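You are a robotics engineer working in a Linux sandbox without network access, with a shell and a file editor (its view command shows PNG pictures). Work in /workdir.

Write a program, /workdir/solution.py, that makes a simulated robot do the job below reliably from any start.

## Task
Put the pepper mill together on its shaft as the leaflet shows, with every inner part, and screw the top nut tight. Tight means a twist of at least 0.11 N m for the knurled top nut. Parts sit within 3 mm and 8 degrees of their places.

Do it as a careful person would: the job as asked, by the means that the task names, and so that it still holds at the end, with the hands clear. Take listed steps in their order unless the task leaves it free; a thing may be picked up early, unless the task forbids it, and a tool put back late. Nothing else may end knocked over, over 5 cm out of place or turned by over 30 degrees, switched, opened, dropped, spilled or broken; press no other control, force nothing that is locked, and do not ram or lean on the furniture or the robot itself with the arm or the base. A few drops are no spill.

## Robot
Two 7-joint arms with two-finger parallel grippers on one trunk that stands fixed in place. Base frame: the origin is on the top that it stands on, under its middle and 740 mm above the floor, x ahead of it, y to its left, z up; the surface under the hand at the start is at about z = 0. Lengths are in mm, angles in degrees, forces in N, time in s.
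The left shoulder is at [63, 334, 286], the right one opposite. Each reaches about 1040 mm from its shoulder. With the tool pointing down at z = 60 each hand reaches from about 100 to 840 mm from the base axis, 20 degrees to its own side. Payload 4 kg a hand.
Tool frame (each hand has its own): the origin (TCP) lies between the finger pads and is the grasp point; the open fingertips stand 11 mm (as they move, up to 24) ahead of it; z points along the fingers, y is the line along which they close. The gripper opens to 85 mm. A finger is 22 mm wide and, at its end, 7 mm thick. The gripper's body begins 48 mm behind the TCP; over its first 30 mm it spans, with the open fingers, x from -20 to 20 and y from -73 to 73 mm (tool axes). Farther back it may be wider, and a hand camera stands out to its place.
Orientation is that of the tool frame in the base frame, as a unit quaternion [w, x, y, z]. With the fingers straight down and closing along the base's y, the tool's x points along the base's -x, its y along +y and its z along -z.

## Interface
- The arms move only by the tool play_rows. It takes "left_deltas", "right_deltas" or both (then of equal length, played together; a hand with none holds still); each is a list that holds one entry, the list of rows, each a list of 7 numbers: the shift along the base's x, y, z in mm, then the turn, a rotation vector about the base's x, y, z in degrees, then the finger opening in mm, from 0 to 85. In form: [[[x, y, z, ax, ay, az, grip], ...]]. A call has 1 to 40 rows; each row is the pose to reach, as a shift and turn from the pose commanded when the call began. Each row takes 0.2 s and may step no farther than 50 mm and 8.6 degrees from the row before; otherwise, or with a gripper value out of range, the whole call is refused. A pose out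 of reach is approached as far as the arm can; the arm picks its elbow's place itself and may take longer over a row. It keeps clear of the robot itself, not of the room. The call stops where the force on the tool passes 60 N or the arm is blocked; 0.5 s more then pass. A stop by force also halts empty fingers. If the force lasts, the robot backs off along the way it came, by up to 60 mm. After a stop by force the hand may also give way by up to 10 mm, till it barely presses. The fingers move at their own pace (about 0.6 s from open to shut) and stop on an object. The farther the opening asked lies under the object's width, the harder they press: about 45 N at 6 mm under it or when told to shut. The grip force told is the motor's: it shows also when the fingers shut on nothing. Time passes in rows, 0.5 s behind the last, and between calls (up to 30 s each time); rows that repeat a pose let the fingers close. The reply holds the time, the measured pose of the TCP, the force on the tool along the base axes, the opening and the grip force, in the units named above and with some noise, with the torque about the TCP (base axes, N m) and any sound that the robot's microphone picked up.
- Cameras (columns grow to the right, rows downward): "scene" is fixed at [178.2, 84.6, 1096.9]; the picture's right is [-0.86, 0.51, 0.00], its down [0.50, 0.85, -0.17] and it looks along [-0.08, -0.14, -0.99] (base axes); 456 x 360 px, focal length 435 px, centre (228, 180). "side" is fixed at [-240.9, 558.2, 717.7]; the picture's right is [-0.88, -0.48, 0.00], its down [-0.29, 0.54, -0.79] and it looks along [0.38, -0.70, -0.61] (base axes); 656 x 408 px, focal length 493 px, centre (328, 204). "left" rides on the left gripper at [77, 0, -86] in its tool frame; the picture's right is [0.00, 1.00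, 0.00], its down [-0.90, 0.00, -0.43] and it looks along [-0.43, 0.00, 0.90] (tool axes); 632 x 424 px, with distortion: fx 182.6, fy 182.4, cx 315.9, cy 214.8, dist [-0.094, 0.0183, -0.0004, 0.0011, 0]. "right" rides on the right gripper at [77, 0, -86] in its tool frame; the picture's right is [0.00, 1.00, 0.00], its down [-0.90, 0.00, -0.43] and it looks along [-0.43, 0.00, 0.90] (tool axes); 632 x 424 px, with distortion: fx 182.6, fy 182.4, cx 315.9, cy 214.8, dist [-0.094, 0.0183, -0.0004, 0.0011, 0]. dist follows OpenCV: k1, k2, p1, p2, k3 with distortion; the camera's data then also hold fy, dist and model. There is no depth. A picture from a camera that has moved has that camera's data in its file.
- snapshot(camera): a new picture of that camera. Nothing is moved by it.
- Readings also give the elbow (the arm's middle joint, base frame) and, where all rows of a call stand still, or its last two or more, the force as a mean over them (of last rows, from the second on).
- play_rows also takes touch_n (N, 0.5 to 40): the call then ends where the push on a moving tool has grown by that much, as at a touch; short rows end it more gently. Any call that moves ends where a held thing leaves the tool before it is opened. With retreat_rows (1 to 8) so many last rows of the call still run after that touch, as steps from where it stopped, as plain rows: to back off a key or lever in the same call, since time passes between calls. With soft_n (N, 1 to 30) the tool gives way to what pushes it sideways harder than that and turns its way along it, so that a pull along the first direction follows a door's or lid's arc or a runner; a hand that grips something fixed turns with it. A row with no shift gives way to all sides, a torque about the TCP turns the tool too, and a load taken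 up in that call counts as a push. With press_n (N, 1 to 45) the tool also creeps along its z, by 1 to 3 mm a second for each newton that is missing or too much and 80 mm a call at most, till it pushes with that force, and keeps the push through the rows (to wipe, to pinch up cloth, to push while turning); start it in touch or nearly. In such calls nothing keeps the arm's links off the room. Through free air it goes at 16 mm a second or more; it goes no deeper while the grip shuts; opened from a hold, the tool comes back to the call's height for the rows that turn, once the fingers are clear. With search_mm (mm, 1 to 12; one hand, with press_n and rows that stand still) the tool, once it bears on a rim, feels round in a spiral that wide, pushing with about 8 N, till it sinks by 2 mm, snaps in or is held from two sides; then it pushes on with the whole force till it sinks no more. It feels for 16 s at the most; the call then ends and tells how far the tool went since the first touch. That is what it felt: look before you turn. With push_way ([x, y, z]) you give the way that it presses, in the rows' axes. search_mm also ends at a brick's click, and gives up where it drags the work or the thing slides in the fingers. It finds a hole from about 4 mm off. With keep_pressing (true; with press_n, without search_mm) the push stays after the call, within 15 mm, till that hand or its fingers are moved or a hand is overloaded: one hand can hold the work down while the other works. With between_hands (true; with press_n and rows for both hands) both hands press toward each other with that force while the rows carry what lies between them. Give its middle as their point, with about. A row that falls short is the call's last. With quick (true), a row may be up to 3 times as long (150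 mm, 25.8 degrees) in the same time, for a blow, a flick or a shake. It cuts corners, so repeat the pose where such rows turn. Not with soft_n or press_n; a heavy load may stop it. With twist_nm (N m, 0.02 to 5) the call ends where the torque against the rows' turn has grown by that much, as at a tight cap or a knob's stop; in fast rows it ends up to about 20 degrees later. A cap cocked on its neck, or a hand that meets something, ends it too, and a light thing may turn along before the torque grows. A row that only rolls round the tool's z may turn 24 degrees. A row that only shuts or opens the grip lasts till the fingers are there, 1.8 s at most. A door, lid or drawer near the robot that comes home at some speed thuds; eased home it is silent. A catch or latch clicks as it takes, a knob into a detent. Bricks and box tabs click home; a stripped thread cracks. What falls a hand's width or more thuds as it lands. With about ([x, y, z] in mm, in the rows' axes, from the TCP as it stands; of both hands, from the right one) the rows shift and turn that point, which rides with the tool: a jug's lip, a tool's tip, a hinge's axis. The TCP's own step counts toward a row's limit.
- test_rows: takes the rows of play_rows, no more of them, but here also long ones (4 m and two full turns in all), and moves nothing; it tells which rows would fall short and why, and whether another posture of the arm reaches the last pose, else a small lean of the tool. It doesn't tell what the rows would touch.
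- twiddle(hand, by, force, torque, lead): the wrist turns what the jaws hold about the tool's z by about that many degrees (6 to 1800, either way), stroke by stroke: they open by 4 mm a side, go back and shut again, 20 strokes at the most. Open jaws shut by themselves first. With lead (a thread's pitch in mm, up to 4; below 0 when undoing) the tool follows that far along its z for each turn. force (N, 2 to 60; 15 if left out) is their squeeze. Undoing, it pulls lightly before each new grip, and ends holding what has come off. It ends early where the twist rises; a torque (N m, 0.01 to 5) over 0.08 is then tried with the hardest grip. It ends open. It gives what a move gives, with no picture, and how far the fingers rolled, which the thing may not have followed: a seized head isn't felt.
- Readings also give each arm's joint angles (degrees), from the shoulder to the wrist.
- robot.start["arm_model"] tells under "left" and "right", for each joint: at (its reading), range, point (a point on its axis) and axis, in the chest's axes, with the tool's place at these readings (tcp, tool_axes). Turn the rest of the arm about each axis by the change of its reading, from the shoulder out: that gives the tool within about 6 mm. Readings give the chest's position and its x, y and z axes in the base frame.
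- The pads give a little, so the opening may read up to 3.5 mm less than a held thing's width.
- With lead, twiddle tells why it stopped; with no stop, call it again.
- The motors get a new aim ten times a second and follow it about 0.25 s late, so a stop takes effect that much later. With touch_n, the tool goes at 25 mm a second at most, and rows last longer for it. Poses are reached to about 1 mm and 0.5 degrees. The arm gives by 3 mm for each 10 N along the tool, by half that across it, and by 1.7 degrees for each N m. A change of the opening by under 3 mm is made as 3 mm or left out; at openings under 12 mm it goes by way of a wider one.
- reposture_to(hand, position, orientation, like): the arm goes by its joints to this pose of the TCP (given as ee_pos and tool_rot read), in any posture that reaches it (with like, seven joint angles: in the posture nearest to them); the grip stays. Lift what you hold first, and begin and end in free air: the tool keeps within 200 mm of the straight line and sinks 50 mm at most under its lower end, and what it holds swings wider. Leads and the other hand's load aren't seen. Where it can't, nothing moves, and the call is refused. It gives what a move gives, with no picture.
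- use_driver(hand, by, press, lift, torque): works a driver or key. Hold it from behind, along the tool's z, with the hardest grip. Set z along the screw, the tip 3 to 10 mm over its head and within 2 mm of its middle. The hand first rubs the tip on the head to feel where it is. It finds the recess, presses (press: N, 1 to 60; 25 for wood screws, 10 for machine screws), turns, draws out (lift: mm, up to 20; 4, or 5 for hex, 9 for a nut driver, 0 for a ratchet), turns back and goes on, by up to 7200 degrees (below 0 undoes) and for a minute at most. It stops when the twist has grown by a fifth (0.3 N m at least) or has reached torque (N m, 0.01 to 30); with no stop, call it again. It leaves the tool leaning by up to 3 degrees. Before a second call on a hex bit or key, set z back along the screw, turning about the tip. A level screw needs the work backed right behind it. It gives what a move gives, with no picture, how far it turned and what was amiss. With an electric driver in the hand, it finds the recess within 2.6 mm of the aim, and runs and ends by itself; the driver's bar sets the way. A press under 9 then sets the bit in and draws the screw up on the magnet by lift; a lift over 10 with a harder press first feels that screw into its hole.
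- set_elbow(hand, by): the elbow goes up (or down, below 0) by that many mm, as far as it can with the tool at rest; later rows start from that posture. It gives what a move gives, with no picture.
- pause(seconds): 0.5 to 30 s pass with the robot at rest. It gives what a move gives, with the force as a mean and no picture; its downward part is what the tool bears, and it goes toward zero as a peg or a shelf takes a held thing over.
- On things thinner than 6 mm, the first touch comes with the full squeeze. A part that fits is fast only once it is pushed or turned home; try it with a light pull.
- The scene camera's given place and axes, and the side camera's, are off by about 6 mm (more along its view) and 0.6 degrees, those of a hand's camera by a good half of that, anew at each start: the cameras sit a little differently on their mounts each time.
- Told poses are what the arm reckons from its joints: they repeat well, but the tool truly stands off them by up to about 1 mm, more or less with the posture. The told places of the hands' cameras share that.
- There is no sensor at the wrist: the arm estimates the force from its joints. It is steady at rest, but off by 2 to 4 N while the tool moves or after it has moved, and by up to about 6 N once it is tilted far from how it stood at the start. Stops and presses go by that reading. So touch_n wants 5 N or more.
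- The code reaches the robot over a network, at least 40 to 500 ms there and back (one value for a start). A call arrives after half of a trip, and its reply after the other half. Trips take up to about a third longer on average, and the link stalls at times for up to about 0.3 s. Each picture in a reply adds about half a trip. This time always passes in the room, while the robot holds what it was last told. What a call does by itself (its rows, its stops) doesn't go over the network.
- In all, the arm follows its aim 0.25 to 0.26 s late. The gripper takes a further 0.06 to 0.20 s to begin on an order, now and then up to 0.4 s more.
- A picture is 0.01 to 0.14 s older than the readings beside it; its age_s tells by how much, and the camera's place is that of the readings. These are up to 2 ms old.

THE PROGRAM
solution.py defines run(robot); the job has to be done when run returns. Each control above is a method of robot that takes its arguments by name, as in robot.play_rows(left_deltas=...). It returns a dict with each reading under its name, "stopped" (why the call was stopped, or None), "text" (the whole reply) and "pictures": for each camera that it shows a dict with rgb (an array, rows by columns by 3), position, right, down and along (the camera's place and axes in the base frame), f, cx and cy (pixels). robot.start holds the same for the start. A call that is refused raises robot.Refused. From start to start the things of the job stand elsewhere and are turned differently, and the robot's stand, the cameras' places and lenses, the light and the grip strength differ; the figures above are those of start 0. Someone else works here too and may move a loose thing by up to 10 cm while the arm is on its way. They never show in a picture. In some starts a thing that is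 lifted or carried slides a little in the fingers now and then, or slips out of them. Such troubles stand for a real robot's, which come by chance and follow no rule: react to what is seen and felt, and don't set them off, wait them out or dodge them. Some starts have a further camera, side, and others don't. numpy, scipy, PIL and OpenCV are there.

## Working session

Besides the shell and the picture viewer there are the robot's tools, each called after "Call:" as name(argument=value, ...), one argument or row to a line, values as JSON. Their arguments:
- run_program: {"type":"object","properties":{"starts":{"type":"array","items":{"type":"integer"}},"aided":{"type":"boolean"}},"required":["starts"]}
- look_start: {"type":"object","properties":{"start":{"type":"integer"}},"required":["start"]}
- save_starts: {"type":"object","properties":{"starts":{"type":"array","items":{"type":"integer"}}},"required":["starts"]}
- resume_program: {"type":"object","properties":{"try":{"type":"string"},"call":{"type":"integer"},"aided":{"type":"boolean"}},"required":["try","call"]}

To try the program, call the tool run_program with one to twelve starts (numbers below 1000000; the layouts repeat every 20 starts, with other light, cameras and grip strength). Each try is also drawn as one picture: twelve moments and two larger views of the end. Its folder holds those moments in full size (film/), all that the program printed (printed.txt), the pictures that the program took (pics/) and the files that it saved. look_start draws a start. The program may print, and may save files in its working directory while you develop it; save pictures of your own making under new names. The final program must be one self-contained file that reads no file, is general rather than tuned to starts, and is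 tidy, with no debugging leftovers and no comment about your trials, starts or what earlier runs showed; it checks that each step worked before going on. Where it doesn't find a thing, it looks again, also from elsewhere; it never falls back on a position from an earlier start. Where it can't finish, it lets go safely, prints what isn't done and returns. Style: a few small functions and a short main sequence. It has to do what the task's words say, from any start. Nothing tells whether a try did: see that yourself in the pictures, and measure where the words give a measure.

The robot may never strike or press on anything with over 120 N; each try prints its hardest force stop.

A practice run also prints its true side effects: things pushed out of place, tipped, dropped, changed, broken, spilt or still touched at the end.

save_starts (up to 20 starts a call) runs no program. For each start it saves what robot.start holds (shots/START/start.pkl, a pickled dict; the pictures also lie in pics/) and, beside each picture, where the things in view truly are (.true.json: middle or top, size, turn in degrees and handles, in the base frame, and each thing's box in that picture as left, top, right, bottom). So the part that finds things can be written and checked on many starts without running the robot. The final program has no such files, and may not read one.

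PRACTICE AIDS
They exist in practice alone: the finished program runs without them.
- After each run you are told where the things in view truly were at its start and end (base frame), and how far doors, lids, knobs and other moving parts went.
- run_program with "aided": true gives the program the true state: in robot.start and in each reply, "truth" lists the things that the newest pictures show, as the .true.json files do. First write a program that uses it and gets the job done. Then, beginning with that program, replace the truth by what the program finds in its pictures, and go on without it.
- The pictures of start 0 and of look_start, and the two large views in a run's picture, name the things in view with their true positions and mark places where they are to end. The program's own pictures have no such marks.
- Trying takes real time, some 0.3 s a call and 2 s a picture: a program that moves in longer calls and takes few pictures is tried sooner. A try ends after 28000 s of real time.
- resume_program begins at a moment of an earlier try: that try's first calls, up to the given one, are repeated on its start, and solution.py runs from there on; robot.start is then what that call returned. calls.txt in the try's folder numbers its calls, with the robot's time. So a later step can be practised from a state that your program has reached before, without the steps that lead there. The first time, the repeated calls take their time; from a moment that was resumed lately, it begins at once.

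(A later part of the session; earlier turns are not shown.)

```bash
cd /workdir && ls && cat bx.sh && wc -l src/* && cat src/a_head* src/b_parts* src/c_motion*
```

```text
a.png
att.py
build_exp.sh
bx.sh
c1.py
c2.py
cal0.py
dat.py
dsc.py
dv.py
dv2.py
e3.py
e4.py
e5.py
e6.py
ed.py
ev.py
exp1.py
exp2.py
fitc.py
kin0.py
lab.py
lg.sh
lib0.py
mk.py
mkres.py
mock.py
mont.py
old
p0.txt
p1.txt
pics
plan20.py
runs
s16.txt
s3.txt
set.pkl
shots
sm.sh
smoke.py
solution.py
src
start0
t.py
tr.py
v
vis.py
x1.py
x2.py
x3.py
x4.py
x5.py
x6.py
x7.py
x8.py
x9.py
x_dev.py
x_truth.py
cat src/a_head.py src/b_parts.py src/c_motion.py src/d_cell.py src/e_eyes.py src/f_plans.py src/g_finding.py $(ls src/h_*.py 2>/dev/null) "$@" > solution.py; python3 -c "import ast;ast.parse(open('solution.py').read())"
   49 src/a_head.py
  106 src/b_parts.py
  331 src/c_motion.py
   95 src/d_cell.py
  199 src/e_eyes.py
  150 src/f_plans.py
  234 src/g_finding.py
  291 src/h_skills.py
 1455 total
"""Puts the pepper mill together on its shaft and screws the top nut tight.

Lengths are in mm and angles in degrees, in the robot's base frame.
"""
from collections import Counter, namedtuple
from contextlib import suppress
from functools import lru_cache
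from itertools import product

import cv2
import numpy as np
from scipy.optimize import least_squares, linear_sum_assignment
from scipy.spatial import ConvexHull
from scipy.spatial.transform import Rotation

UP = np.array([0.0, 0.0, 1.0])
FLAT = np.array([1.0, 1.0, 0.0])
YAWS = np.arange(0.0, 360.0, 15.0)
CAMERA = np.array([77.0, 0.0, -86.0])
TRAVEL_Z = 215.0
SHAFT_TOP = 159.0
SQUARE_TOP = 138.0
LOWEST_OVER_SHAFT = 114.0
STROKE = 150
GRAIN = 3.0
EASY = 35.0
FAIR, GOOD, SURE = 0.3, 1.0, 1.7
GRID_STEP = 3.0
GRID = np.stack(np.meshgrid(np.arange(-450, 600, GRID_STEP), np.arange(-540, 541, GRID_STEP), 0.0, indexing="ij"), -1)[:, :, 0]


class Trouble(Exception):
    """A step did not work."""


class Refusal(Trouble):
    """The robot would not do a call."""


def attempt(step, *arguments):
    """Takes a step; returns whether it worked, and tells of its trouble if not."""
    try:
        step(*arguments)
    except Trouble as trouble:
        print(f"Trouble: {trouble}")
        return False
    return True


# ---------------------------------------------------------------- the parts

# Warmth, greenness and brightness of each finish, as logarithms against the table's: facing sideways, then up.
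WALNUT, MAPLE, NYLON, BLACK, BRASS, STEEL, IRON, WIRE, HOLE = range(9)
FINISHES = np.float32([
    [[0.72, -0.08, -0.80], [0.78, -0.07, -0.32]],
    [[0.64, 0.01, 0.00], [0.71, 0.02, 0.50]],
    [[0.42, -0.03, 0.15], [0.48, -0.03, 0.65]],
    [[0.15, -0.02, -0.70], [0.39, -0.04, -0.42]],
    [[0.95, 0.13, -0.35], [1.08, 0.13, 0.22]],
    [[0.16, -0.01, -0.25], [0.45, -0.03, 0.35]],
    [[0.18, -0.03, -0.42], [0.39, -0.04, 0.10]],
    [[0.33, -0.02, 0.00], [0.35, -0.02, 0.10]],
    [[0.40, -0.03, -0.45], [0.40, -0.03, -0.45]]])
SPREAD = np.float32([0.13, 0.04, 0.3])
EVENNESS = np.float32([0.6, 1, 1, 1, 0.25, 1, 1, 1, 0.5])


class Place(namedtuple("Place", "origin turn")):
    """A frame: the middle of a part's bottom with z along its axis, or a tool's."""

    def __matmul__(self, inner):
        return Place(self.at(inner.origin), self.turn * inner.turn)

    def at(self, points):
        return self.origin + self.turn.apply(points)

    def inverse(self):
        return Place(-self.turn.inv().apply(self.origin), self.turn.inv())

    def shifted(self, shift):
        return Place(self.origin + shift, self.turn)

    @property
    def axis(self):
        return self.turn.apply(UP)

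    @property
    def tilt(self):
        return np.degrees(np.arccos(np.clip(self.axis[2], -1, 1)))

    @property
    def heading(self):
        return np.degrees(np.arctan2(self.axis[1], self.axis[0]))


class Part:
    """A turned part.

    Its seat is the height of its bottom in the mill, and its band (width, from, to) is where it is gripped.
    The corners of its outline are (radius, height), with a third number where the finish changes.
    It can lie at the given tilts, and a reversible one is the same either way up. It may stand proud of its seat when it
    is let go; press is the finger opening and the force with which it is then pushed home.
    """

    def __init__(self, name, seat, band, outline, lying=(90,), reversible=False, square=False, proud=4, press=None):
        self.name, self.seat, self.band, self.lying = name, seat, band, lying
        self.reversible, self.square, self.proud, self.press = reversible, square, proud, press
        self.corners = np.array([corner[:2] for corner in outline], float)
        self.sides = np.roll(self.corners, -1, 0) - self.corners
        self.finishes = np.array([[c[2] for c in outline[:k + 1] if len(c) > 2][-1] for k in range(len(outline))])
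        self.width, (self.radius, self.height) = band[0], self.corners.max(0)
        self.ends = self.height, self.height / 2, self.height / 2
        self.shoulder = max((z for r, z in self.corners if r > self.width / 2 + 2), default=-np.inf)
        self.tipping = np.degrees(np.arctan2(self.corners[1, 0], self.height / 2))
        self.cylinders = [(self.radius, 0.0, self.height)] if seat else [(self.radius, 0.0, 18.0), (4.0, 18.0, self.height)]
        self.spheres = np.array([(k * (r - GRAIN) * np.cos(a), k * (r - GRAIN) * np.sin(a), z, GRAIN) for r, low, high in self.cylinders
                                 for z in np.linspace(low + GRAIN, high - GRAIN, int((high - low) / 35) + 2)
                                 for k, a in [(0, 0)] + [(1, a) for a in np.linspace(0, 2 * np.pi, int(r / 2.5), False)]])

    def resting(self, xy, tilt=0.0, heading=0.0):
        """The place of the part on the table with its middle over xy and its top tilted toward heading."""
        turn = Rotation.from_euler("ZY", [heading, tilt], degrees=True)
        height = (self.corners @ [abs(np.sin(np.radians(tilt))), -np.cos(np.radians(tilt))]).max()
        return Place(np.r_[xy[:2], height] - turn.apply(UP) * FLAT * self.height / 2, turn)

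    def middle(self, place):
        return place.at(self.height / 2 * UP)


FOOT, CONE, RING, SPRING, BODY, COLLAR, BUSH, DISC, HEAD, COLLET, NUT = PARTS = [
    Part("foot", 0, (6, 112, 134), lying=(100,), outline=[
        (0, 0, WALNUT), (27, 0), (27, 14), (25.5, 18), (17.5, 18), (17.5, 10, STEEL), (3.4, 10), (3.4, 138), (2.8, 159), (0, 159)]),
    Part("grinding cone", 10, (22, 1.5, 7), lying=(90, 109), square=True, outline=[
        (4, 0, IRON), (11, 0), (10, 8), (8, 16), (4, 16, HOLE)]),
    Part("grinding ring", 10, (33, 7, 18), reversible=True, outline=[
        (12.5, 0, STEEL), (16.5, 0), (16.5, 18), (12, 18, HOLE)]),
    Part("spring", 26, (13, 7, 18), reversible=True, outline=[
        (4.5, 0, WIRE), (6.5, 0), (6.5, 18), (4.5, 18, HOLE)]),
    Part("body", 18, (33, 79, 92), lying=(92,), press=(22, 15), outline=[
        (17, 0, WALNUT), (26, 0), (26, 10), (20, 50), (24, 76), (16.5, 76), (16.5, 92), (13, 92), (13, 20), (17, 20)]),
    Part("collar", 94, (51, 1.5, 10), reversible=True, proud=15, press=(39, 15), outline=[
        (17, 0, MAPLE), (25.5, 0), (25.5, 10), (17, 10)]),
    Part("guide bush", 101.5, (32, 10, 17), lying=(68, 90), proud=8, press=(14, 45), outline=[
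        (5, 0, NYLON), (12.5, 0), (12.5, 8.5), (16, 8.5), (16, 17), (4.5, 17, HOLE)]),
    Part("drive disc", 118, (30, 1.5, 9), square=True, press=(14, 15), outline=[
        (4, 0, BLACK), (15, 0), (15, 9), (4, 9, HOLE)]),
    Part("head", 104, (52, 10, 24), lying=(90, 130), press=(14, 15), outline=[
        (17.5, 0, WALNUT), (23, 0), (23, 6), (26, 19), (22, 32), (12, 39), (4.5, 40), (4.5, 26), (17.5, 26)]),
    Part("collet", 144, (21, 1.5, 8), press=(12, 15), outline=[
        (4.6, 0, BRASS), (11, 0), (10.7, 5), (9.1, 8), (3.5, 8)]),
    Part("top nut", 152, (21, 2, 10), lying=(90, 149), proud=9, press=(0, 0), outline=[
        (3, 0, STEEL), (8, 0), (10.5, 1.3), (10.3, 13.8), (4.5, 17.3), (0, 18), (0, 12, HOLE), (3, 12)]),
]


# ---------------------------------------------------------------- geometry and clearance

# The robot's post as upright cylinders (x, y, radius, bottom, top): its base, its plate and its leaning pole.
POST = [(0, 0, 52, 0, 38), (0, 0, 36, 0, 80), (-75, 0, 32, 78, 118), (-35, 0, 30, 78, 100), (30, 0, 29, 78, 100),
        (60, 13, 18, 78, 100), (60, -13, 18, 78, 100), *((0.265 * (50 - z), 0, 26 + z / 25, z, z + 80) for z in range(90, 900, 80))]


def attitude(yaw, lean=0.0):
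    """The tool pointing down, turned by yaw; with a lean above 0 its camera is on the upper side."""
    angles = np.stack(np.broadcast_arrays(yaw, np.add(lean, 180.0)), axis=-1)
    return Rotation.from_euler("ZY", angles, degrees=True)


def fingertip(opening):
    """How far the fingertips stand ahead of the TCP."""
    return 24.0 - 0.9 * (57.0 - np.sqrt(57.0 ** 2 - (opening / 2 - 4.7) ** 2))


def hand_spheres(opening):
    """Spheres (x, y, z, radius; tool frame) that cover the gripper, its cameras and the wrist."""
    y, tip = opening / 2, fingertip(opening)
    half = [(x, y + 3.5, tip - back, 3.5) for x in (-7.5, 0, 7.5) for back in (3.5, 12)]
    half += [(x, *rest) for x in (-6, 6) for rest in (
        (y + 6, tip - 24, 6), (y + 15, tip - 42, 13), (0.6 * y + 30, tip - 62, 13), (0.3 * y + 47, tip - 86, 13))]
    half += [(0, 20, -68, 20), (56, 24, -155, 27), (-44, 6, -94, 17), (80, 4, -95, 22)]
    axis = [(0, 0, z, r) for z, r in ((-112, 40), (-150, 42), (-190, 46), (-230, 48), (-270, 48))]
    return np.array(half + [(x, -y, z, r) for x, y, z, r in half] + axis)


def cylinder_gaps(points, cylinders):
    """Distances from points to the nearest of some upright cylinders (x, y, radius, bottom, top)."""
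    x, y, radius, bottom, top = np.array(cylinders, np.float32).T
    p = points[..., None].astype(np.float32)
    out = np.hypot(p[..., 0, :] - x, p[..., 1, :] - y) - radius
    up = np.maximum(bottom - p[..., 2, :], p[..., 2, :] - top)
    return (np.hypot(np.maximum(out, 0), np.maximum(up, 0)) + np.minimum(np.maximum(out, up), 0)).min(-1)


def spheres_over(cylinders):
    """Spheres (x, y, z, radius) that cover upright cylinders."""
    return np.array([(x, y, z, 1.1 * r + 1) for x, y, r, low, high in cylinders
                     for z in np.linspace(low, high, 2 * int((high - low) / r / 0.8) + 3)[1::2]]).reshape(-1, 4)


def room_gaps(points, leaflet):
    """Distances from points to the leaflet (the place of its front edge), the wall behind it and the neighbours' work."""
    x, y, z = np.moveaxis(points, -1, 0)
    neighbours = np.maximum(485 - np.abs(y), z - np.where(np.abs(y) > 560, 280, 115))
    if leaflet is None:
        return np.min([neighbours, z - 270, 510 - x], axis=0)
    back, side, _ = np.moveaxis((points - leaflet.origin) @ leaflet.turn.as_matrix(), -1, 0)
    wedge = np.max([0.5 * z - 0.866 * back, np.abs(side) - 210, z - 270], axis=0) - 3
    wall = abs(leaflet.origin[0]) + 210 - np.sign(leaflet.origin[0]) * x
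    return np.min([neighbours, wedge, wall], axis=0)


class Chain:
    """An arm's kinematics, for many postures at once."""

    def __init__(self, model, chest):
        self.at, self.range = np.array(model["at"]), np.array(model["range"])
        self.axis = np.array(model["axis"]) / np.linalg.norm(model["axis"], axis=1)[:, None]
        self.point, self.tcp = np.add(model["point"], chest), np.add(model["tcp"], chest)
        self.tool = Rotation.from_matrix(np.transpose(model["tool_axes"])).as_matrix()
        self.base = (*self.point[0, :2], 48, 0, 335)
        self.column = [self.base, (*self.point[0, :2], 71, 70, 700)]

    def forward(self, q):
        """TCPs, tool axes, joint points and joint axes of the postures q."""
        turn, shift, points, axes = np.tile(np.eye(3), (len(q), 1, 1)), 0.0, [], []
        for i in range(7):
            points.append(turn @ self.point[i] + shift)
            axes.append(turn @ self.axis[i])
            turn = turn @ Rotation.from_rotvec(np.outer(q[:, i] - self.at[i], self.axis[i]), degrees=True).as_matrix()
            shift = points[-1] - turn @ self.point[i]
        return turn @ self.tcp + shift, turn @ self.tool, np.stack(points, 1), np.stack(axes, 1)

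    def solve(self, tcp, axes, q=None):
        """Postures with the elbow up (or near q) for these poses, and which of them get there."""
        fresh = q is None
        if fresh:
            x, y, _ = (tcp - 309 * axes[:, :, 2] - self.point[0]).T
            q = np.tile([0.0, 25, 0, 110, 0, 45, 0], (len(axes), 1))
            q[:, 0] = np.degrees(np.arctan2(y, x)) * self.axis[0, 2]
        for _ in range(30 if fresh else 8):
            at, tool, points, joints = self.forward(q)
            miss = np.c_[(tcp - at) / 200, Rotation.from_matrix(axes @ tool.transpose(0, 2, 1)).as_rotvec()]
            jacobian = np.concatenate([np.cross(joints, at[:, None] - points) / 200, joints], 2)
            weighted = jacobian * np.array([1, 1, 0.05, 1, 1, 1, 3])[:, None]
            square = weighted.transpose(0, 2, 1) @ jacobian + 1e-3 * np.eye(6)
            step = np.degrees(weighted @ np.linalg.solve(square, miss[..., None]))[..., 0]
            q = q + step / np.maximum(1, np.abs(step).max(1) / 25)[:, None]
            q[:, 6] = (q[:, 6] + 180) % 360 - 180
            flip = fresh & (np.abs(q[:, 4]) > 50) & (np.maximum(np.abs(q[:, 4]), 65) + np.abs(q[:, 6]) > 225)
            q[flip, 4:] = q[flip, 4:] * [1, -1, 1] - np.sign(q[flip, 4:]) * [180, 0, 180]
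            q[:, :6] = np.clip(q[:, :6], self.range[:6, 0] + 3, self.range[:6, 1] - 3)
        return q, (np.linalg.norm(miss, axis=1) < 0.005) & (np.abs(q[:, 6]) < 160)

    def spheres(self, q, hand):
        """Centres and radii of spheres that cover the hand, the forearm and the upper arm."""
        tcp, tool, points, _ = self.forward(q)
        links = [points[:, a] + k * (points[:, b] - points[:, a])
                 for a, b, ks in ((5, 3, np.arange(0, 1, 0.2)), (3, 1, np.arange(0, 0.9, 0.12))) for k in ks]
        centres = np.concatenate([tcp[:, None] + hand[:, :3] @ tool.transpose(0, 2, 1), np.stack(links, 1)], 1)
        return centres, np.r_[hand[:, 3], np.full(len(links), 52.0)]


# ---------------------------------------------------------------- an arm

# A way is a path of the TCP at one turn, with the postures at its ends. A load is a part, its place in the tool's
# frame, its width between the pads, the tilt at which it is to be set down (None if it is to go on the shaft), and
# how much is wrong with holding it so.
Way = namedtuple("Way", "score arm first last path turn")
Load = namedtuple("Load", "part place width goal flaw", defaults=[None, 0.0])


def shape_of(opening, load=None):
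    """Spheres that cover a hand and what it holds."""
    if load is None:
        return hand_spheres(opening)
    return np.vstack([hand_spheres(opening), np.c_[load.place.at(load.part.spheres[:, :3]), load.part.spheres[:, 3]]])


class Arm:
    """One arm with its gripper and camera."""

    def __init__(self, cell, name):
        self.cell, self.name, self.side = cell, name, 1 if name == "left" else -1
        self.chain = Chain(cell.state["arm_model"][name], cell.state["chest position"])
        self.rest = self.chain.solve(np.array([[110.0, 630 * self.side, 420]]), attitude([90 * self.side]).as_matrix())[0][0]
        self.opening, self.load, self.mount = 85.0, None, np.zeros(6)
        self.waiting, self.parked, self.came = self.rest, False, None

    def read(self, what):
        return np.array(self.cell.state[f"{self.name}_{what}"], float)

    @property
    def joints(self):
        return self.read("joint angles")

    @property
    def tcp(self):
        return self.read("ee_pos")

    @property
    def turn(self):
        return Rotation.from_quat(np.roll(self.read("tool_rot"), -1))

    @property
    def tool(self):
        return Place(self.tcp, self.turn)

    @property
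    def held(self):
        """The place of the load."""
        return self.tool @ self.load.place

    @property
    def other(self):
        return self.cell.arms[self is self.cell.arms[0]]

    def cylinders(self, q):
        """Upright cylinders that cover the arm in a posture, with the room that the robot keeps around its base."""
        centres, radii = self.chain.spheres(q[None], hand_spheres(self.opening))
        return self.chain.column + [(x, y, 0.9 * r, z - 0.7 * r, z + 0.7 * r) for (x, y, z), r in zip(centres[0], radii) if r > 12]

    def clearance(self, q, shape, obstacles):
        """The least gap, for each posture, between the arm and all around it; only a load may touch the table."""
        centres, radii = self.chain.spheres(q, shape)
        table = centres[..., 2] + np.where((centres[..., 2] > radii) | (radii == GRAIN), 14, 0)
        gaps = np.min([cylinder_gaps(centres, obstacles), room_gaps(centres, self.cell.leaflet), table], axis=0)
        own = cylinder_gaps(centres[:, :len(shape)], self.chain.column)
        return np.minimum((gaps - radii).min(1), (own - shape[:, 3]).min(1))

    def ways(self, paths, turns, shape, skip=(), cost=0.0, start=None):
        """Those tool paths (candidates, waypoints, 3) that the arm can follow at their turns, the best first.

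        After troubles the order is shaken, so that a way that fails is not taken again and again.
        """
        obstacles = self.cell.obstacles(skip) + self.other.cylinders(self.other.waiting)
        alive, axes, gap = np.arange(len(paths)), turns.as_matrix(), np.full(len(paths), np.inf)
        first = q = None
        for k in range(paths.shape[1]):
            before = q
            q, reached = self.chain.solve(paths[alive, k], axes[alive], q)
            gap[alive] = np.minimum(gap[alive], self.clearance(q, shape, obstacles))
            keep = reached & (gap[alive] > 0) & (before is None or np.abs(q - before).max(1) < 45)
            alive, first, q = alive[keep], (q if first is None else first)[keep], q[keep]
            if not len(alive):
                return []
        strain = np.maximum(np.abs(q[:, [3, 5, 6]]) - [135, 100, 130], 0).sum(1) + np.maximum(30 - q[:, 3], 0)
        effort = 0.025 * np.abs(first - (self.joints if start is None else start)).max(1) + 4 * (q[:, 5] < 10)
        chance = min(self.cell.troubles, 6) * self.cell.random.uniform(-1, 1, len(q))
        score = (cost + 150 / (np.abs(gap) + 1))[alive] + 0.3 * strain + effort + chance
        return [Way(score[i], self, first[i], q[i], paths[alive[i]], turns[int(alive[i])]) for i in np.argsort(score)]

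    def play(self, poses, **options):
        """Follows the poses (TCP, turn, opening); returns why the arm was stopped, or None."""
        for first in range(0, len(poses), 40):
            rows = [[*map(float, tcp - self.tcp), *map(float, (turn * self.turn.inv()).as_rotvec(degrees=True)), float(opening)]
                    for tcp, turn, opening in poses[first:first + 40]]
            self.opening = rows[-1][6]
            stopped = self.cell.call("play_rows", **{f"{self.name}_deltas": [rows]}, **options)
            if stopped:
                return stopped

    def reach(self, points=None, turn=None, opening=None, step=30.0, spin=7.0, hold=1, **options):
        """Goes in straight lines through points, turning on the first; returns why it was stopped, or None."""
        points = np.vstack([self.tcp, self.tcp if points is None else points])
        swing = np.zeros(3) if turn is None else (turn * self.turn.inv()).as_rotvec()
        counts = np.linalg.norm(np.diff(points, axis=0), axis=1) // step + 1
        counts[0] = max(counts[0], np.degrees(np.linalg.norm(swing)) // spin + 1)
        tcps = [tcp for a, b, count in zip(points, points[1:], counts) for tcp in np.linspace(a, b, int(count) + 1)[1:]]
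        return self.play([(tcp, Rotation.from_rotvec(min(k / counts[0], 1) * swing) * self.turn, self.opening if opening is None else opening)
                          for k, tcp in enumerate(tcps + hold * tcps[-1:], 1)], **options)

    def move(self, *pose, **options):
        """Like reach, where nothing should be in the way."""
        stopped = self.reach(*pose, **options)
        if stopped:
            raise Trouble(stopped)

    def settle(self, tcp, turn):
        """Moves to a pose nearby and trims what is left of the error."""
        for _ in range(4):
            self.move(tcp, turn, step=15.0, hold=2)
            if np.linalg.norm(self.tcp - tcp) < 0.4:
                return

    def route(self, start, goal, shape, other):
        """Postures that lead clear of everything from start to goal, with the other arm in the posture other; or None."""
        ends, obstacles = np.array([start, goal]), self.cell.obstacles() + self.other.cylinders(other)
        slack, levels = self.clearance(ends, shape, obstacles) - 2, self.chain.forward(ends)[0][:, 2]

        def free(a, b):
            path = np.linspace(a, b, int(np.abs(b - a).max() / 2.5) + 2)
            heights = self.chain.forward(path)[0][:, 2]
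            if heights.min() < levels.min() - 15 or heights.max() > max(levels.max() + 100, 600):
                return False
            need = np.minimum(20, (slack + 0.5 * np.abs(path[:, None] - ends).max(2)).min(1))
            return (self.clearance(path, shape, obstacles) >= need).all()

        if free(*ends):
            return ends
        random = self.cell.random
        for spread in (0.2, 0.4, 0.6, 0.8, 1.0, 1.0):
            vias = start + random.uniform(-0.2, 1.2, (60, 1)).clip(0, 1) * (goal - start)
            vias += spread * (random.normal(size=(60, 7)) * [30, 20, 8, 20, 15, 25, 40] + [0, -20, 0, 20, 0, 0, 0])
            vias = np.clip(vias, self.chain.range[:, 0] + 5, self.chain.range[:, 1] - 5)
            vias = vias[self.clearance(vias, shape, obstacles) > 25]
            routes = [np.array([start, a, b, goal]) for a, b in product(
                [via for via in vias if free(start, via)], [via for via in vias if free(via, goal)])]
            for route in sorted(routes, key=lambda route: np.linalg.norm(np.diff(route, axis=0), axis=1).sum())[:40]:
                if free(*route[1:3]):
                    return route

    def trace(self, route, opening):
        """Leads the tool along the path that it takes when the joints follow a route."""
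        tcps, tools, _, _ = self.chain.forward(np.vstack([np.linspace(a, b, 300) for a, b in zip(route, route[1:])]))
        turns = Rotation.from_matrix(tools)
        effort = np.cumsum(np.r_[0, np.maximum(np.linalg.norm(np.diff(tcps, axis=0), axis=1) / 36,
                                               (turns[1:] * turns[:-1].inv()).magnitude() / np.radians(6.5))])
        picks = np.searchsorted(effort, np.linspace(0, effort[-1], int(effort[-1]) + 2)[1:] - 1e-9)
        self.play([(tcps[i], turns[int(i)], opening) for i in [*picks, picks[-1], picks[-1]]])

    def reposture(self, goal):
        """Goes by the joints to a posture nearby; returns whether the robot found a way."""
        tcp, tool, _, _ = self.chain.forward(goal[None])
        with suppress(Refusal):
            self.cell.call("reposture_to", hand=self.name, position=tcp[0].tolist(), like=goal.tolist(),
                           orientation=np.roll(Rotation.from_matrix(tool[0]).as_quat(), 1).tolist())
            return True

    def hop(self, route, opening):
        """Follows a route by the joints."""
        self.reach(opening=opening)
        for a, b in zip(route, route[1:]):
            for posture in np.linspace(a, b, int(np.abs(b - a).max() / 60) + 2)[1:]:
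                if not self.reposture(posture):
                    self.trace([self.joints, posture], opening)

    def travel(self, goal, opening):
        """Takes the arm to the posture goal; by its joints if the wrist has to straighten or the tool gets stuck on the way."""
        self.parked = False
        for stuck in (False, True):
            route = self.route(self.joints, goal, shape_of(max(opening, self.opening), self.load), self.other.joints)
            if route is None:
                break
            bent = route[:, 5].min() > 10 or route[:, 5].max() < -10
            (self.trace if bent and not stuck else self.hop)(route, opening)
            if np.linalg.norm(self.tcp - self.chain.forward(goal[None])[0]) < 40:
                if np.abs(self.joints - goal)[[1, 3, 4, 5, 6]].max() > 15:
                    self.reposture(goal)
                return
        raise Trouble(f"the {self.name} arm found no way through")

    def park(self):
        """Takes the arm out to its own side."""
        if not self.parked:
            self.withdraw()
            self.travel(self.rest, self.opening)
            self.parked = True

    def go(self, way, opening):
        """Takes the arm to the beginning of a way, with the other one parked; empty fingers open to opening."""
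        self.withdraw()
        self.other.park()
        self.travel(way.first, self.opening if self.load else opening)
        self.came = way.path, opening

    def let_go(self):
        """Opens the fingers as far as there is room for on the way by which they came."""
        self.load = None
        self.move(opening=self.came[1], hold=3)

    def withdraw(self):
        """Goes back up the way by which the hand came."""
        if self.came:
            path, opening = self.came
            if not self.load and self.opening < opening:
                self.let_go()
            above = path[path[:, 2] > self.tcp[2] + 3][::-1]
            aside = self.tcp - [np.interp(self.tcp[2], path[::-1, 2], column[::-1]) for column in path.T]
            stopped, self.came = len(above) and self.reach(above + aside * FLAT), None
            if stopped:
                raise Trouble(stopped)

    def look(self):
        return self.cell.look(self.name, self.mount)
```

```bash
cd /workdir && cat src/d_cell* src/e_eyes*
```

```text
# ---------------------------------------------------------------- the cell

class Cell:
    """The robot and what it knows of the table.

    The stack is the foot with the parts on its shaft; seated is the last of them that is known to be in its place.
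    Fallen parts may lie any way up; trail is the last known place of a part that went missing.
    Jaws is the line along which the fingers stood when they last worked at the mill.
    """

    def __init__(self, robot):
        self.robot, self.state = robot, dict(robot.start)
        self.leaflet = self.edges = None
        self.places, self.stack, self.seated, self.jaws = {}, [FOOT], FOOT, np.zeros(3)
        self.surveyed = self.tight = False
        self.fallen, self.trail = set(), FOOT.resting([200.0, 0.0])
        self.troubles, self.vain_searches, self.random = 0, 0, np.random.default_rng(0)
        self.arms = [Arm(self, "left"), Arm(self, "right")]

    def call(self, control, **arguments):
        """Works a control of the robot and checks that no load was lost; returns why it was stopped, or None."""
        try:
            reply = getattr(self.robot, control)(**arguments)
        except self.robot.Refused as refusal:
            raise Refusal(f"{control} was refused: {refusal}") from refusal
        self.state.update(reply)
        stopped, arm = reply.get("stopped"), self.carrier
        if arm and arm.read("grip_width") < arm.load.width - 4.5:
            part, self.trail, arm.load = arm.load.part, arm.held, None
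            raise Trouble(f"the {part.name} slipped out of the fingers")
        if stopped and "left the tool" in stopped:
            raise Trouble(stopped)
        return stopped or next((line for line in reply["text"].splitlines() if "out of reach" in line), None)

    def look(self, camera, mount=np.zeros(6)):
        self.call("snapshot", camera=camera)
        blockers = [spheres_over(POST + [arm.chain.base for arm in self.arms])]
        for arm in self.arms:
            centres, radii = arm.chain.spheres(arm.joints[None], hand_spheres(arm.read("grip_width")))
            blockers.append(np.c_[centres[0] + arm.tcp - arm.chain.forward(arm.joints[None])[0], radii])
        return View(self.state["pictures"][camera], np.vstack(blockers), mount)

    @property
    def carrier(self):
        """The arm that holds a part, or None."""
        return next((arm for arm in self.arms if arm.load), None)

    @property
    def carried(self):
        return self.group(self.carrier.load.part, self.carrier.held) if self.carrier else {}

    @property
    def missing(self):
        return [part for part in PARTS if part not in [*self.places, *self.carried, *self.stack[1:]]]

    @property
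    def mill(self):
        return self.places[FOOT].origin

    def group(self, part, place):
        """A part at a place; the foot comes with all that is on its shaft."""
        return {each: Place(place.at(each.seat * UP), place.turn) for each in self.stack} if part is FOOT else {part: place}

    def put(self, part, place):
        self.places.update(self.group(part, place))

    def forget(self, part):
        self.trail = self.places[part]
        for each in self.group(part, self.places[part]):
            del self.places[each]

    def stack_up(self, part):
        self.stack.append(part)
        self.put(FOOT, self.places[FOOT])

    def unstack(self):
        self.forget(self.stack.pop())

    def inland(self, points):
        """How far points lie inside the edges of the table."""
        return -(points[..., :2] @ self.edges[:, :2].T + self.edges[:, 2]).max(-1)

    def obstacles(self, skip=()):
        """Upright cylinders that cover the camera post and the parts."""
        cylinders = list(POST)
        for part, place in self.places.items():
            for radius, low, high in () if part in skip else part.cylinders:
                cuts = np.linspace(low, high, 2 + int(place.tilt > 1) * int((high - low) / 25))
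                for a, b in zip(place.at(np.outer(cuts[:-1], UP)), place.at(np.outer(cuts[1:], UP))):
                    rim = radius * np.sin(np.radians(place.tilt))
                    cylinders.append((*(a + b)[:2] / 2, np.hypot(radius, np.hypot(*(a - b)[:2]) / 2),
                                      min(a[2], b[2]) - rim, max(a[2], b[2]) + rim))
        return cylinders


# ---------------------------------------------------------------- seeing

def unit(vectors):
    return vectors / np.linalg.norm(vectors, axis=-1, keepdims=True)


def around(profile, angles):
    """Points or directions (radius, height), turned about the z axis."""
    return np.stack([profile[..., 0] * np.cos(angles), profile[..., 0] * np.sin(angles), profile[..., 1] + 0 * angles], -1)


def first_hits(part, eye, rays):
    """How far along each ray the part is met; all in the part's frame."""
    (r0, z0), (b, a), (x, y, z) = part.corners.T, part.sides.T, rays.T[..., None]
    g, h = b * (eye[2] - z0) + a * r0, b * z
    dd, od, oo = x * x + y * y, eye[0] * x + eye[1] * y, eye[:2] @ eye[:2]
    root = np.sqrt(np.abs(a * a * (od * od - dd * oo) + dd * g * g - 2 * od * g * h + oo * h * h))
    t = (g * h - a * a * od - a * root) / (a * a * dd - h * h + 1e-12)
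    r, z = np.hypot(eye[0] + t * x, eye[1] + t * y) - r0, eye[2] + t * z - z0
    on = (np.abs(r * a - z * b) < 0.01) & (np.abs((r * b + z * a) / (a * a + b * b) - 0.5) <= 0.5)
    return np.where(on, t, np.inf).min(1)


@lru_cache(None)
def patches_of(part):
    """Small patches that cover a part: their middles, their normals (as long as their areas) and finishes."""
    areas = 2 * np.pi * (part.corners[:, 0] + part.sides[:, 0] / 2) * np.linalg.norm(part.sides, axis=1)
    ends, k = np.r_[0, np.cumsum(areas)], np.arange(1000) + 0.5
    side, share = np.divmod(np.interp(k / len(k) * ends[-1], ends, np.arange(len(ends))), 1)
    side, angles = side.astype(int), k * np.pi * (3 - np.sqrt(5))
    normals = around(unit(part.sides)[side, ::-1] * [1, -1], angles) * ends[-1] / len(k)
    return around(part.corners[side] + share[:, None] * part.sides[side], angles), normals, part.finishes[side]


def contours_of(part, eye):
    """Short pieces of a part's rims and of its outline as seen from eye: their middles and their spans."""
    way = unit(part.sides)
    sharp = ((way * np.roll(way, 1, 0)).sum(1) < 0.7) & (part.corners[:, 0] > 0)
    angles, rims = np.linspace(0, 2 * np.pi, 60, False), part.corners[sharp, None]
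    points, spans = [around(rims, angles)], [around(rims * [angles[1], 0], angles + np.pi / 2)]
    for corner, side, (b, a) in zip(part.corners, part.sides, way):
        cos = (a * corner[0] + b * (eye[2] - corner[1])) / (a * np.hypot(*eye[:2]) + 1e-9)
        if a > 0 and abs(cos) < 1:
            count = int(np.linalg.norm(side) / 2.5) + 1
            angles = np.arctan2(eye[1], eye[0]) + np.arccos(cos) * np.array([[1], [-1]]) + np.zeros(count)
            points.append(around(corner + np.outer((np.arange(count) + 0.5) / count, side) + [0.05, 0], angles))
            spans.append(around(side / count, angles))
    return [np.vstack([piece.reshape(-1, 3) for piece in pieces]) for pieces in (points, spans)]


def misfit(differences):
    """How badly colours with these differences agree."""
    return 0.5 * (differences * differences) @ SPREAD ** -2


def colours_against_table(rgb):
    """The warmth, greenness and brightness of each pixel against those of the bare table around it."""
    logs = np.log(rgb.astype(np.float32) + 10)
    blue = logs[..., 2] - logs[..., 0]
    colours = (logs - np.median(logs[blue >= np.percentile(blue, 80)], axis=0)) @ np.float32([[1, -0.5, 0], [0, 1, 1], [-1, -0.5, 0]])
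    small, tint = cv2.resize(colours, None, fx=0.25, fy=0.25, interpolation=cv2.INTER_AREA), 0
    for _ in range(2):
        weight = np.exp(-2 * misfit(small - tint))[..., None]
        sums = cv2.GaussianBlur(np.dstack([small * weight, weight]), None, 6)
        tint = sums[..., :3] / (sums[..., 3:] + 0.04)
    return colours - cv2.resize(tint, logs.shape[1::-1])


class View:
    """A picture, its camera, and spheres that cover what of the robot may be in its way."""

    def __init__(self, picture, blockers, mount=np.zeros(6)):
        self.picture, self.blockers, self.image = picture, blockers, colours_against_table(picture["rgb"])
        self.aim(mount)

    def aim(self, mount):
        """Corrects the camera's given place by a shift and a turn along its own axes."""
        axes = np.array([self.picture[name] for name in ("right", "down", "along")]).T
        self.eye = self.picture["position"] + axes @ mount[:3]
        self.axes = axes @ Rotation.from_rotvec(mount[3:], degrees=True).as_matrix()

    def pixels(self, points):
        x, y, z = np.moveaxis((points - self.eye) @ self.axes, -1, 0)
        x, y = x / np.maximum(z, 1), y / np.maximum(z, 1)
        k1, k2, p1, p2, k3 = self.picture.get("dist", np.zeros(5))
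        r2 = np.minimum(x * x + y * y, 9)
        gain = 1 + r2 * (k1 + r2 * (k2 + r2 * k3)) + 2 * (p1 * y + p2 * x)
        f, fy = self.picture["f"], self.picture.get("fy", self.picture["f"])
        return np.stack([self.picture["cx"] + f * (x * gain + p2 * r2), self.picture["cy"] + fy * (y * gain + p1 * r2)], -1)

    def colours(self, points):
        """The colours at a table of points; not numbers outside of the picture."""
        if not points.size:
            return points
        return cv2.remap(self.image, np.float32(self.pixels(points)), None, cv2.INTER_LINEAR, borderValue=[np.nan] * 3)

    def rays(self, points):
        """Directions and distances from the camera to points."""
        far = np.linalg.norm(points - self.eye, axis=-1)
        return (points - self.eye) / far[..., None], far

    def behind(self, points, spheres):
        """Which points lie behind one of the spheres."""
        (rays, far), (toward, near), radii = self.rays(points), self.rays(spheres[:, :3]), spheres[:, 3]
        cones = np.where(near > radii + 25, np.sqrt(np.abs(1 - (radii / near) ** 2)), 2)
        return ((rays @ toward.T > cones) & (far[:, None] > near - radii)).any(1)

    def shows(self, points, things=None):
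        """Which points are in the picture, and hidden neither by the robot nor by the things."""
        size = np.array(self.image.shape[1::-1])
        shown = (np.abs(self.pixels(points) - size / 2) < size / 2 - 2).all(1)
        shown[shown] = ~self.behind(points[shown], self.blockers)
        for part, place in (things or {}).items():
            rays, far = self.rays(points[shown])
            shown[shown] = first_hits(part, place.inverse().at(self.eye), rays @ place.turn.as_matrix()) > far - 0.5
        return shown

    def shows_well(self, part, place):
        """Whether the camera looks down at most of a part's lower end."""
        points = place.at(part.spheres[part.spheres[:, 2] < 50, :3])
        return self.rays(place.origin)[0][2] < -0.6 and self.shows(points).mean() > 0.8


class Sketch:
    """What a view should show of some things: shaded patches, pairs of points astride contours, and table around them."""

    def __init__(self, view, things, others, on_table):
        self.view, self.hiding = view, {**others, **things}
        self.add_patches(things)
        self.add_contours(things, on_table)
        self.size = self.areas.sum() + self.lengths.sum()

    def add_patches(self, things):
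        rows = [(place.at(patches_of(part)[0]), place.turn.apply(patches_of(part)[1]), patches_of(part)[2])
                for part, place in things.items()]
        points, normals, finishes = map(np.concatenate, zip(*rows))
        rays, far = self.view.rays(points)
        areas = -(rays * normals).sum(1) * (self.view.picture["f"] / far) ** 2
        seen = areas > 0
        seen[seen] = self.view.shows(points[seen], self.hiding)
        rays, normals, shades = rays[seen], unit(normals[seen]), FINISHES[finishes[seen]]
        upward = np.clip(0.5 + rays[:, 2] - 2 * (rays * normals).sum(1) * normals[:, 2], 0, 1)
        self.points, self.areas, self.evenness = points[seen], areas[seen], EVENNESS[finishes[seen]]
        self.shades = shades[:, 0] + np.float32(upward[:, None]) * (shades[:, 1] - shades[:, 0])

    def add_contours(self, things, on_table):
        view, rows = self.view, []
        for part, place in things.items():
            points, spans = contours_of(part, place.inverse().at(view.eye))
            rows.append((place.at(points), place.turn.apply(spans)))
        points, spans = map(np.concatenate, zip(*rows))
        seen = view.shows(points, self.hiding)
        points, (rays, far) = points[seen], view.rays(points[seen])
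        across = np.cross(rays, spans[seen])
        pixel = unit(across) * far[:, None] / view.picture["f"]
        self.pairs = points + 0.7 * pixel, points - 0.7 * pixel
        self.lengths = np.linalg.norm(across, axis=1) * view.picture["f"] / far
        halo = np.vstack([points + 2.5 * pixel, points - 2.5 * pixel])
        bores, beyond = np.array([(*part.middle(place), 5.0) for part, place in things.items()]), 3 * halo - 2 * view.eye
        bare = view.shows(beyond, self.hiding) & ~view.behind(beyond, bores) & on_table
        self.halo, self.halo_areas = halo[bare], 3 * np.tile(self.lengths, 2)[bare]

    def scores(self, shifts):
        """How much better than bare table the things explain the picture, at each of the shifts."""
        faces, halo, inner, outer = (self.view.colours(points + shifts[:, None]) for points in (self.points, self.halo, *self.pairs))
        terms = ((np.minimum(misfit(faces), 4) - np.minimum(misfit(faces - self.shades) * self.evenness, 6), self.areas),
                 (-np.clip(misfit(halo) - 1, 0, 3), self.halo_areas),
                 (10 * np.sqrt(np.linalg.norm(inner - outer, axis=-1)) - 3, self.lengths))
        return sum(np.nan_to_num(term) @ weights for term, weights in terms)


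Match = namedtuple("Match", "shift score quality")


def match(views, things, reach, others=None, axes=np.eye(3)[:2], on_table=True):
    """The shift along axes, within about reach, at which the things fit the views best."""
    sketches = [Sketch(view, things, others or {}, on_table) for view in views]
    best, step, count = np.zeros(3), reach / 3, 3
    while step > reach / 60:
        shifts = best + step * np.array(list(product(range(-count, count + 1), repeat=len(axes)))) @ axes
        scores = sum(sketch.scores(shifts) for sketch in sketches)
        best, step, count = shifts[scores.argmax()], step / 2.5, 2
    return Match(best, scores.max(), scores.max() / (sum(sketch.size for sketch in sketches) + 20))


def floor_map(views, height=0, slack=0, known=()):
    """The views' vote on each point of GRID: -1 for bare table, 1 for something within slack that is not a known cylinder."""
    points, votes, weights = (GRID + height * UP).reshape(-1, 3), 0.0, 1e-9
    for view in views:
        rays, far = view.rays(points)
        shown = rays[:, 2] < -0.55
        shown[shown] = view.shows(points[shown]) & ~view.behind(points[shown], spheres_over(known))
        weight = (shown * rays[:, 2] ** 4 * (view.picture["f"] / far) ** 2).reshape(GRID.shape[:2])
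        stuff = (misfit(view.colours(GRID + height * UP)) > 2) & (weight > 0)
        near = cv2.distanceTransform(np.uint8(~stuff), cv2.DIST_L2, 5) * GRID_STEP <= slack
        votes, weights = votes + weight * (2 * near - 1), weights + weight
    return np.float32(votes / weights)
```

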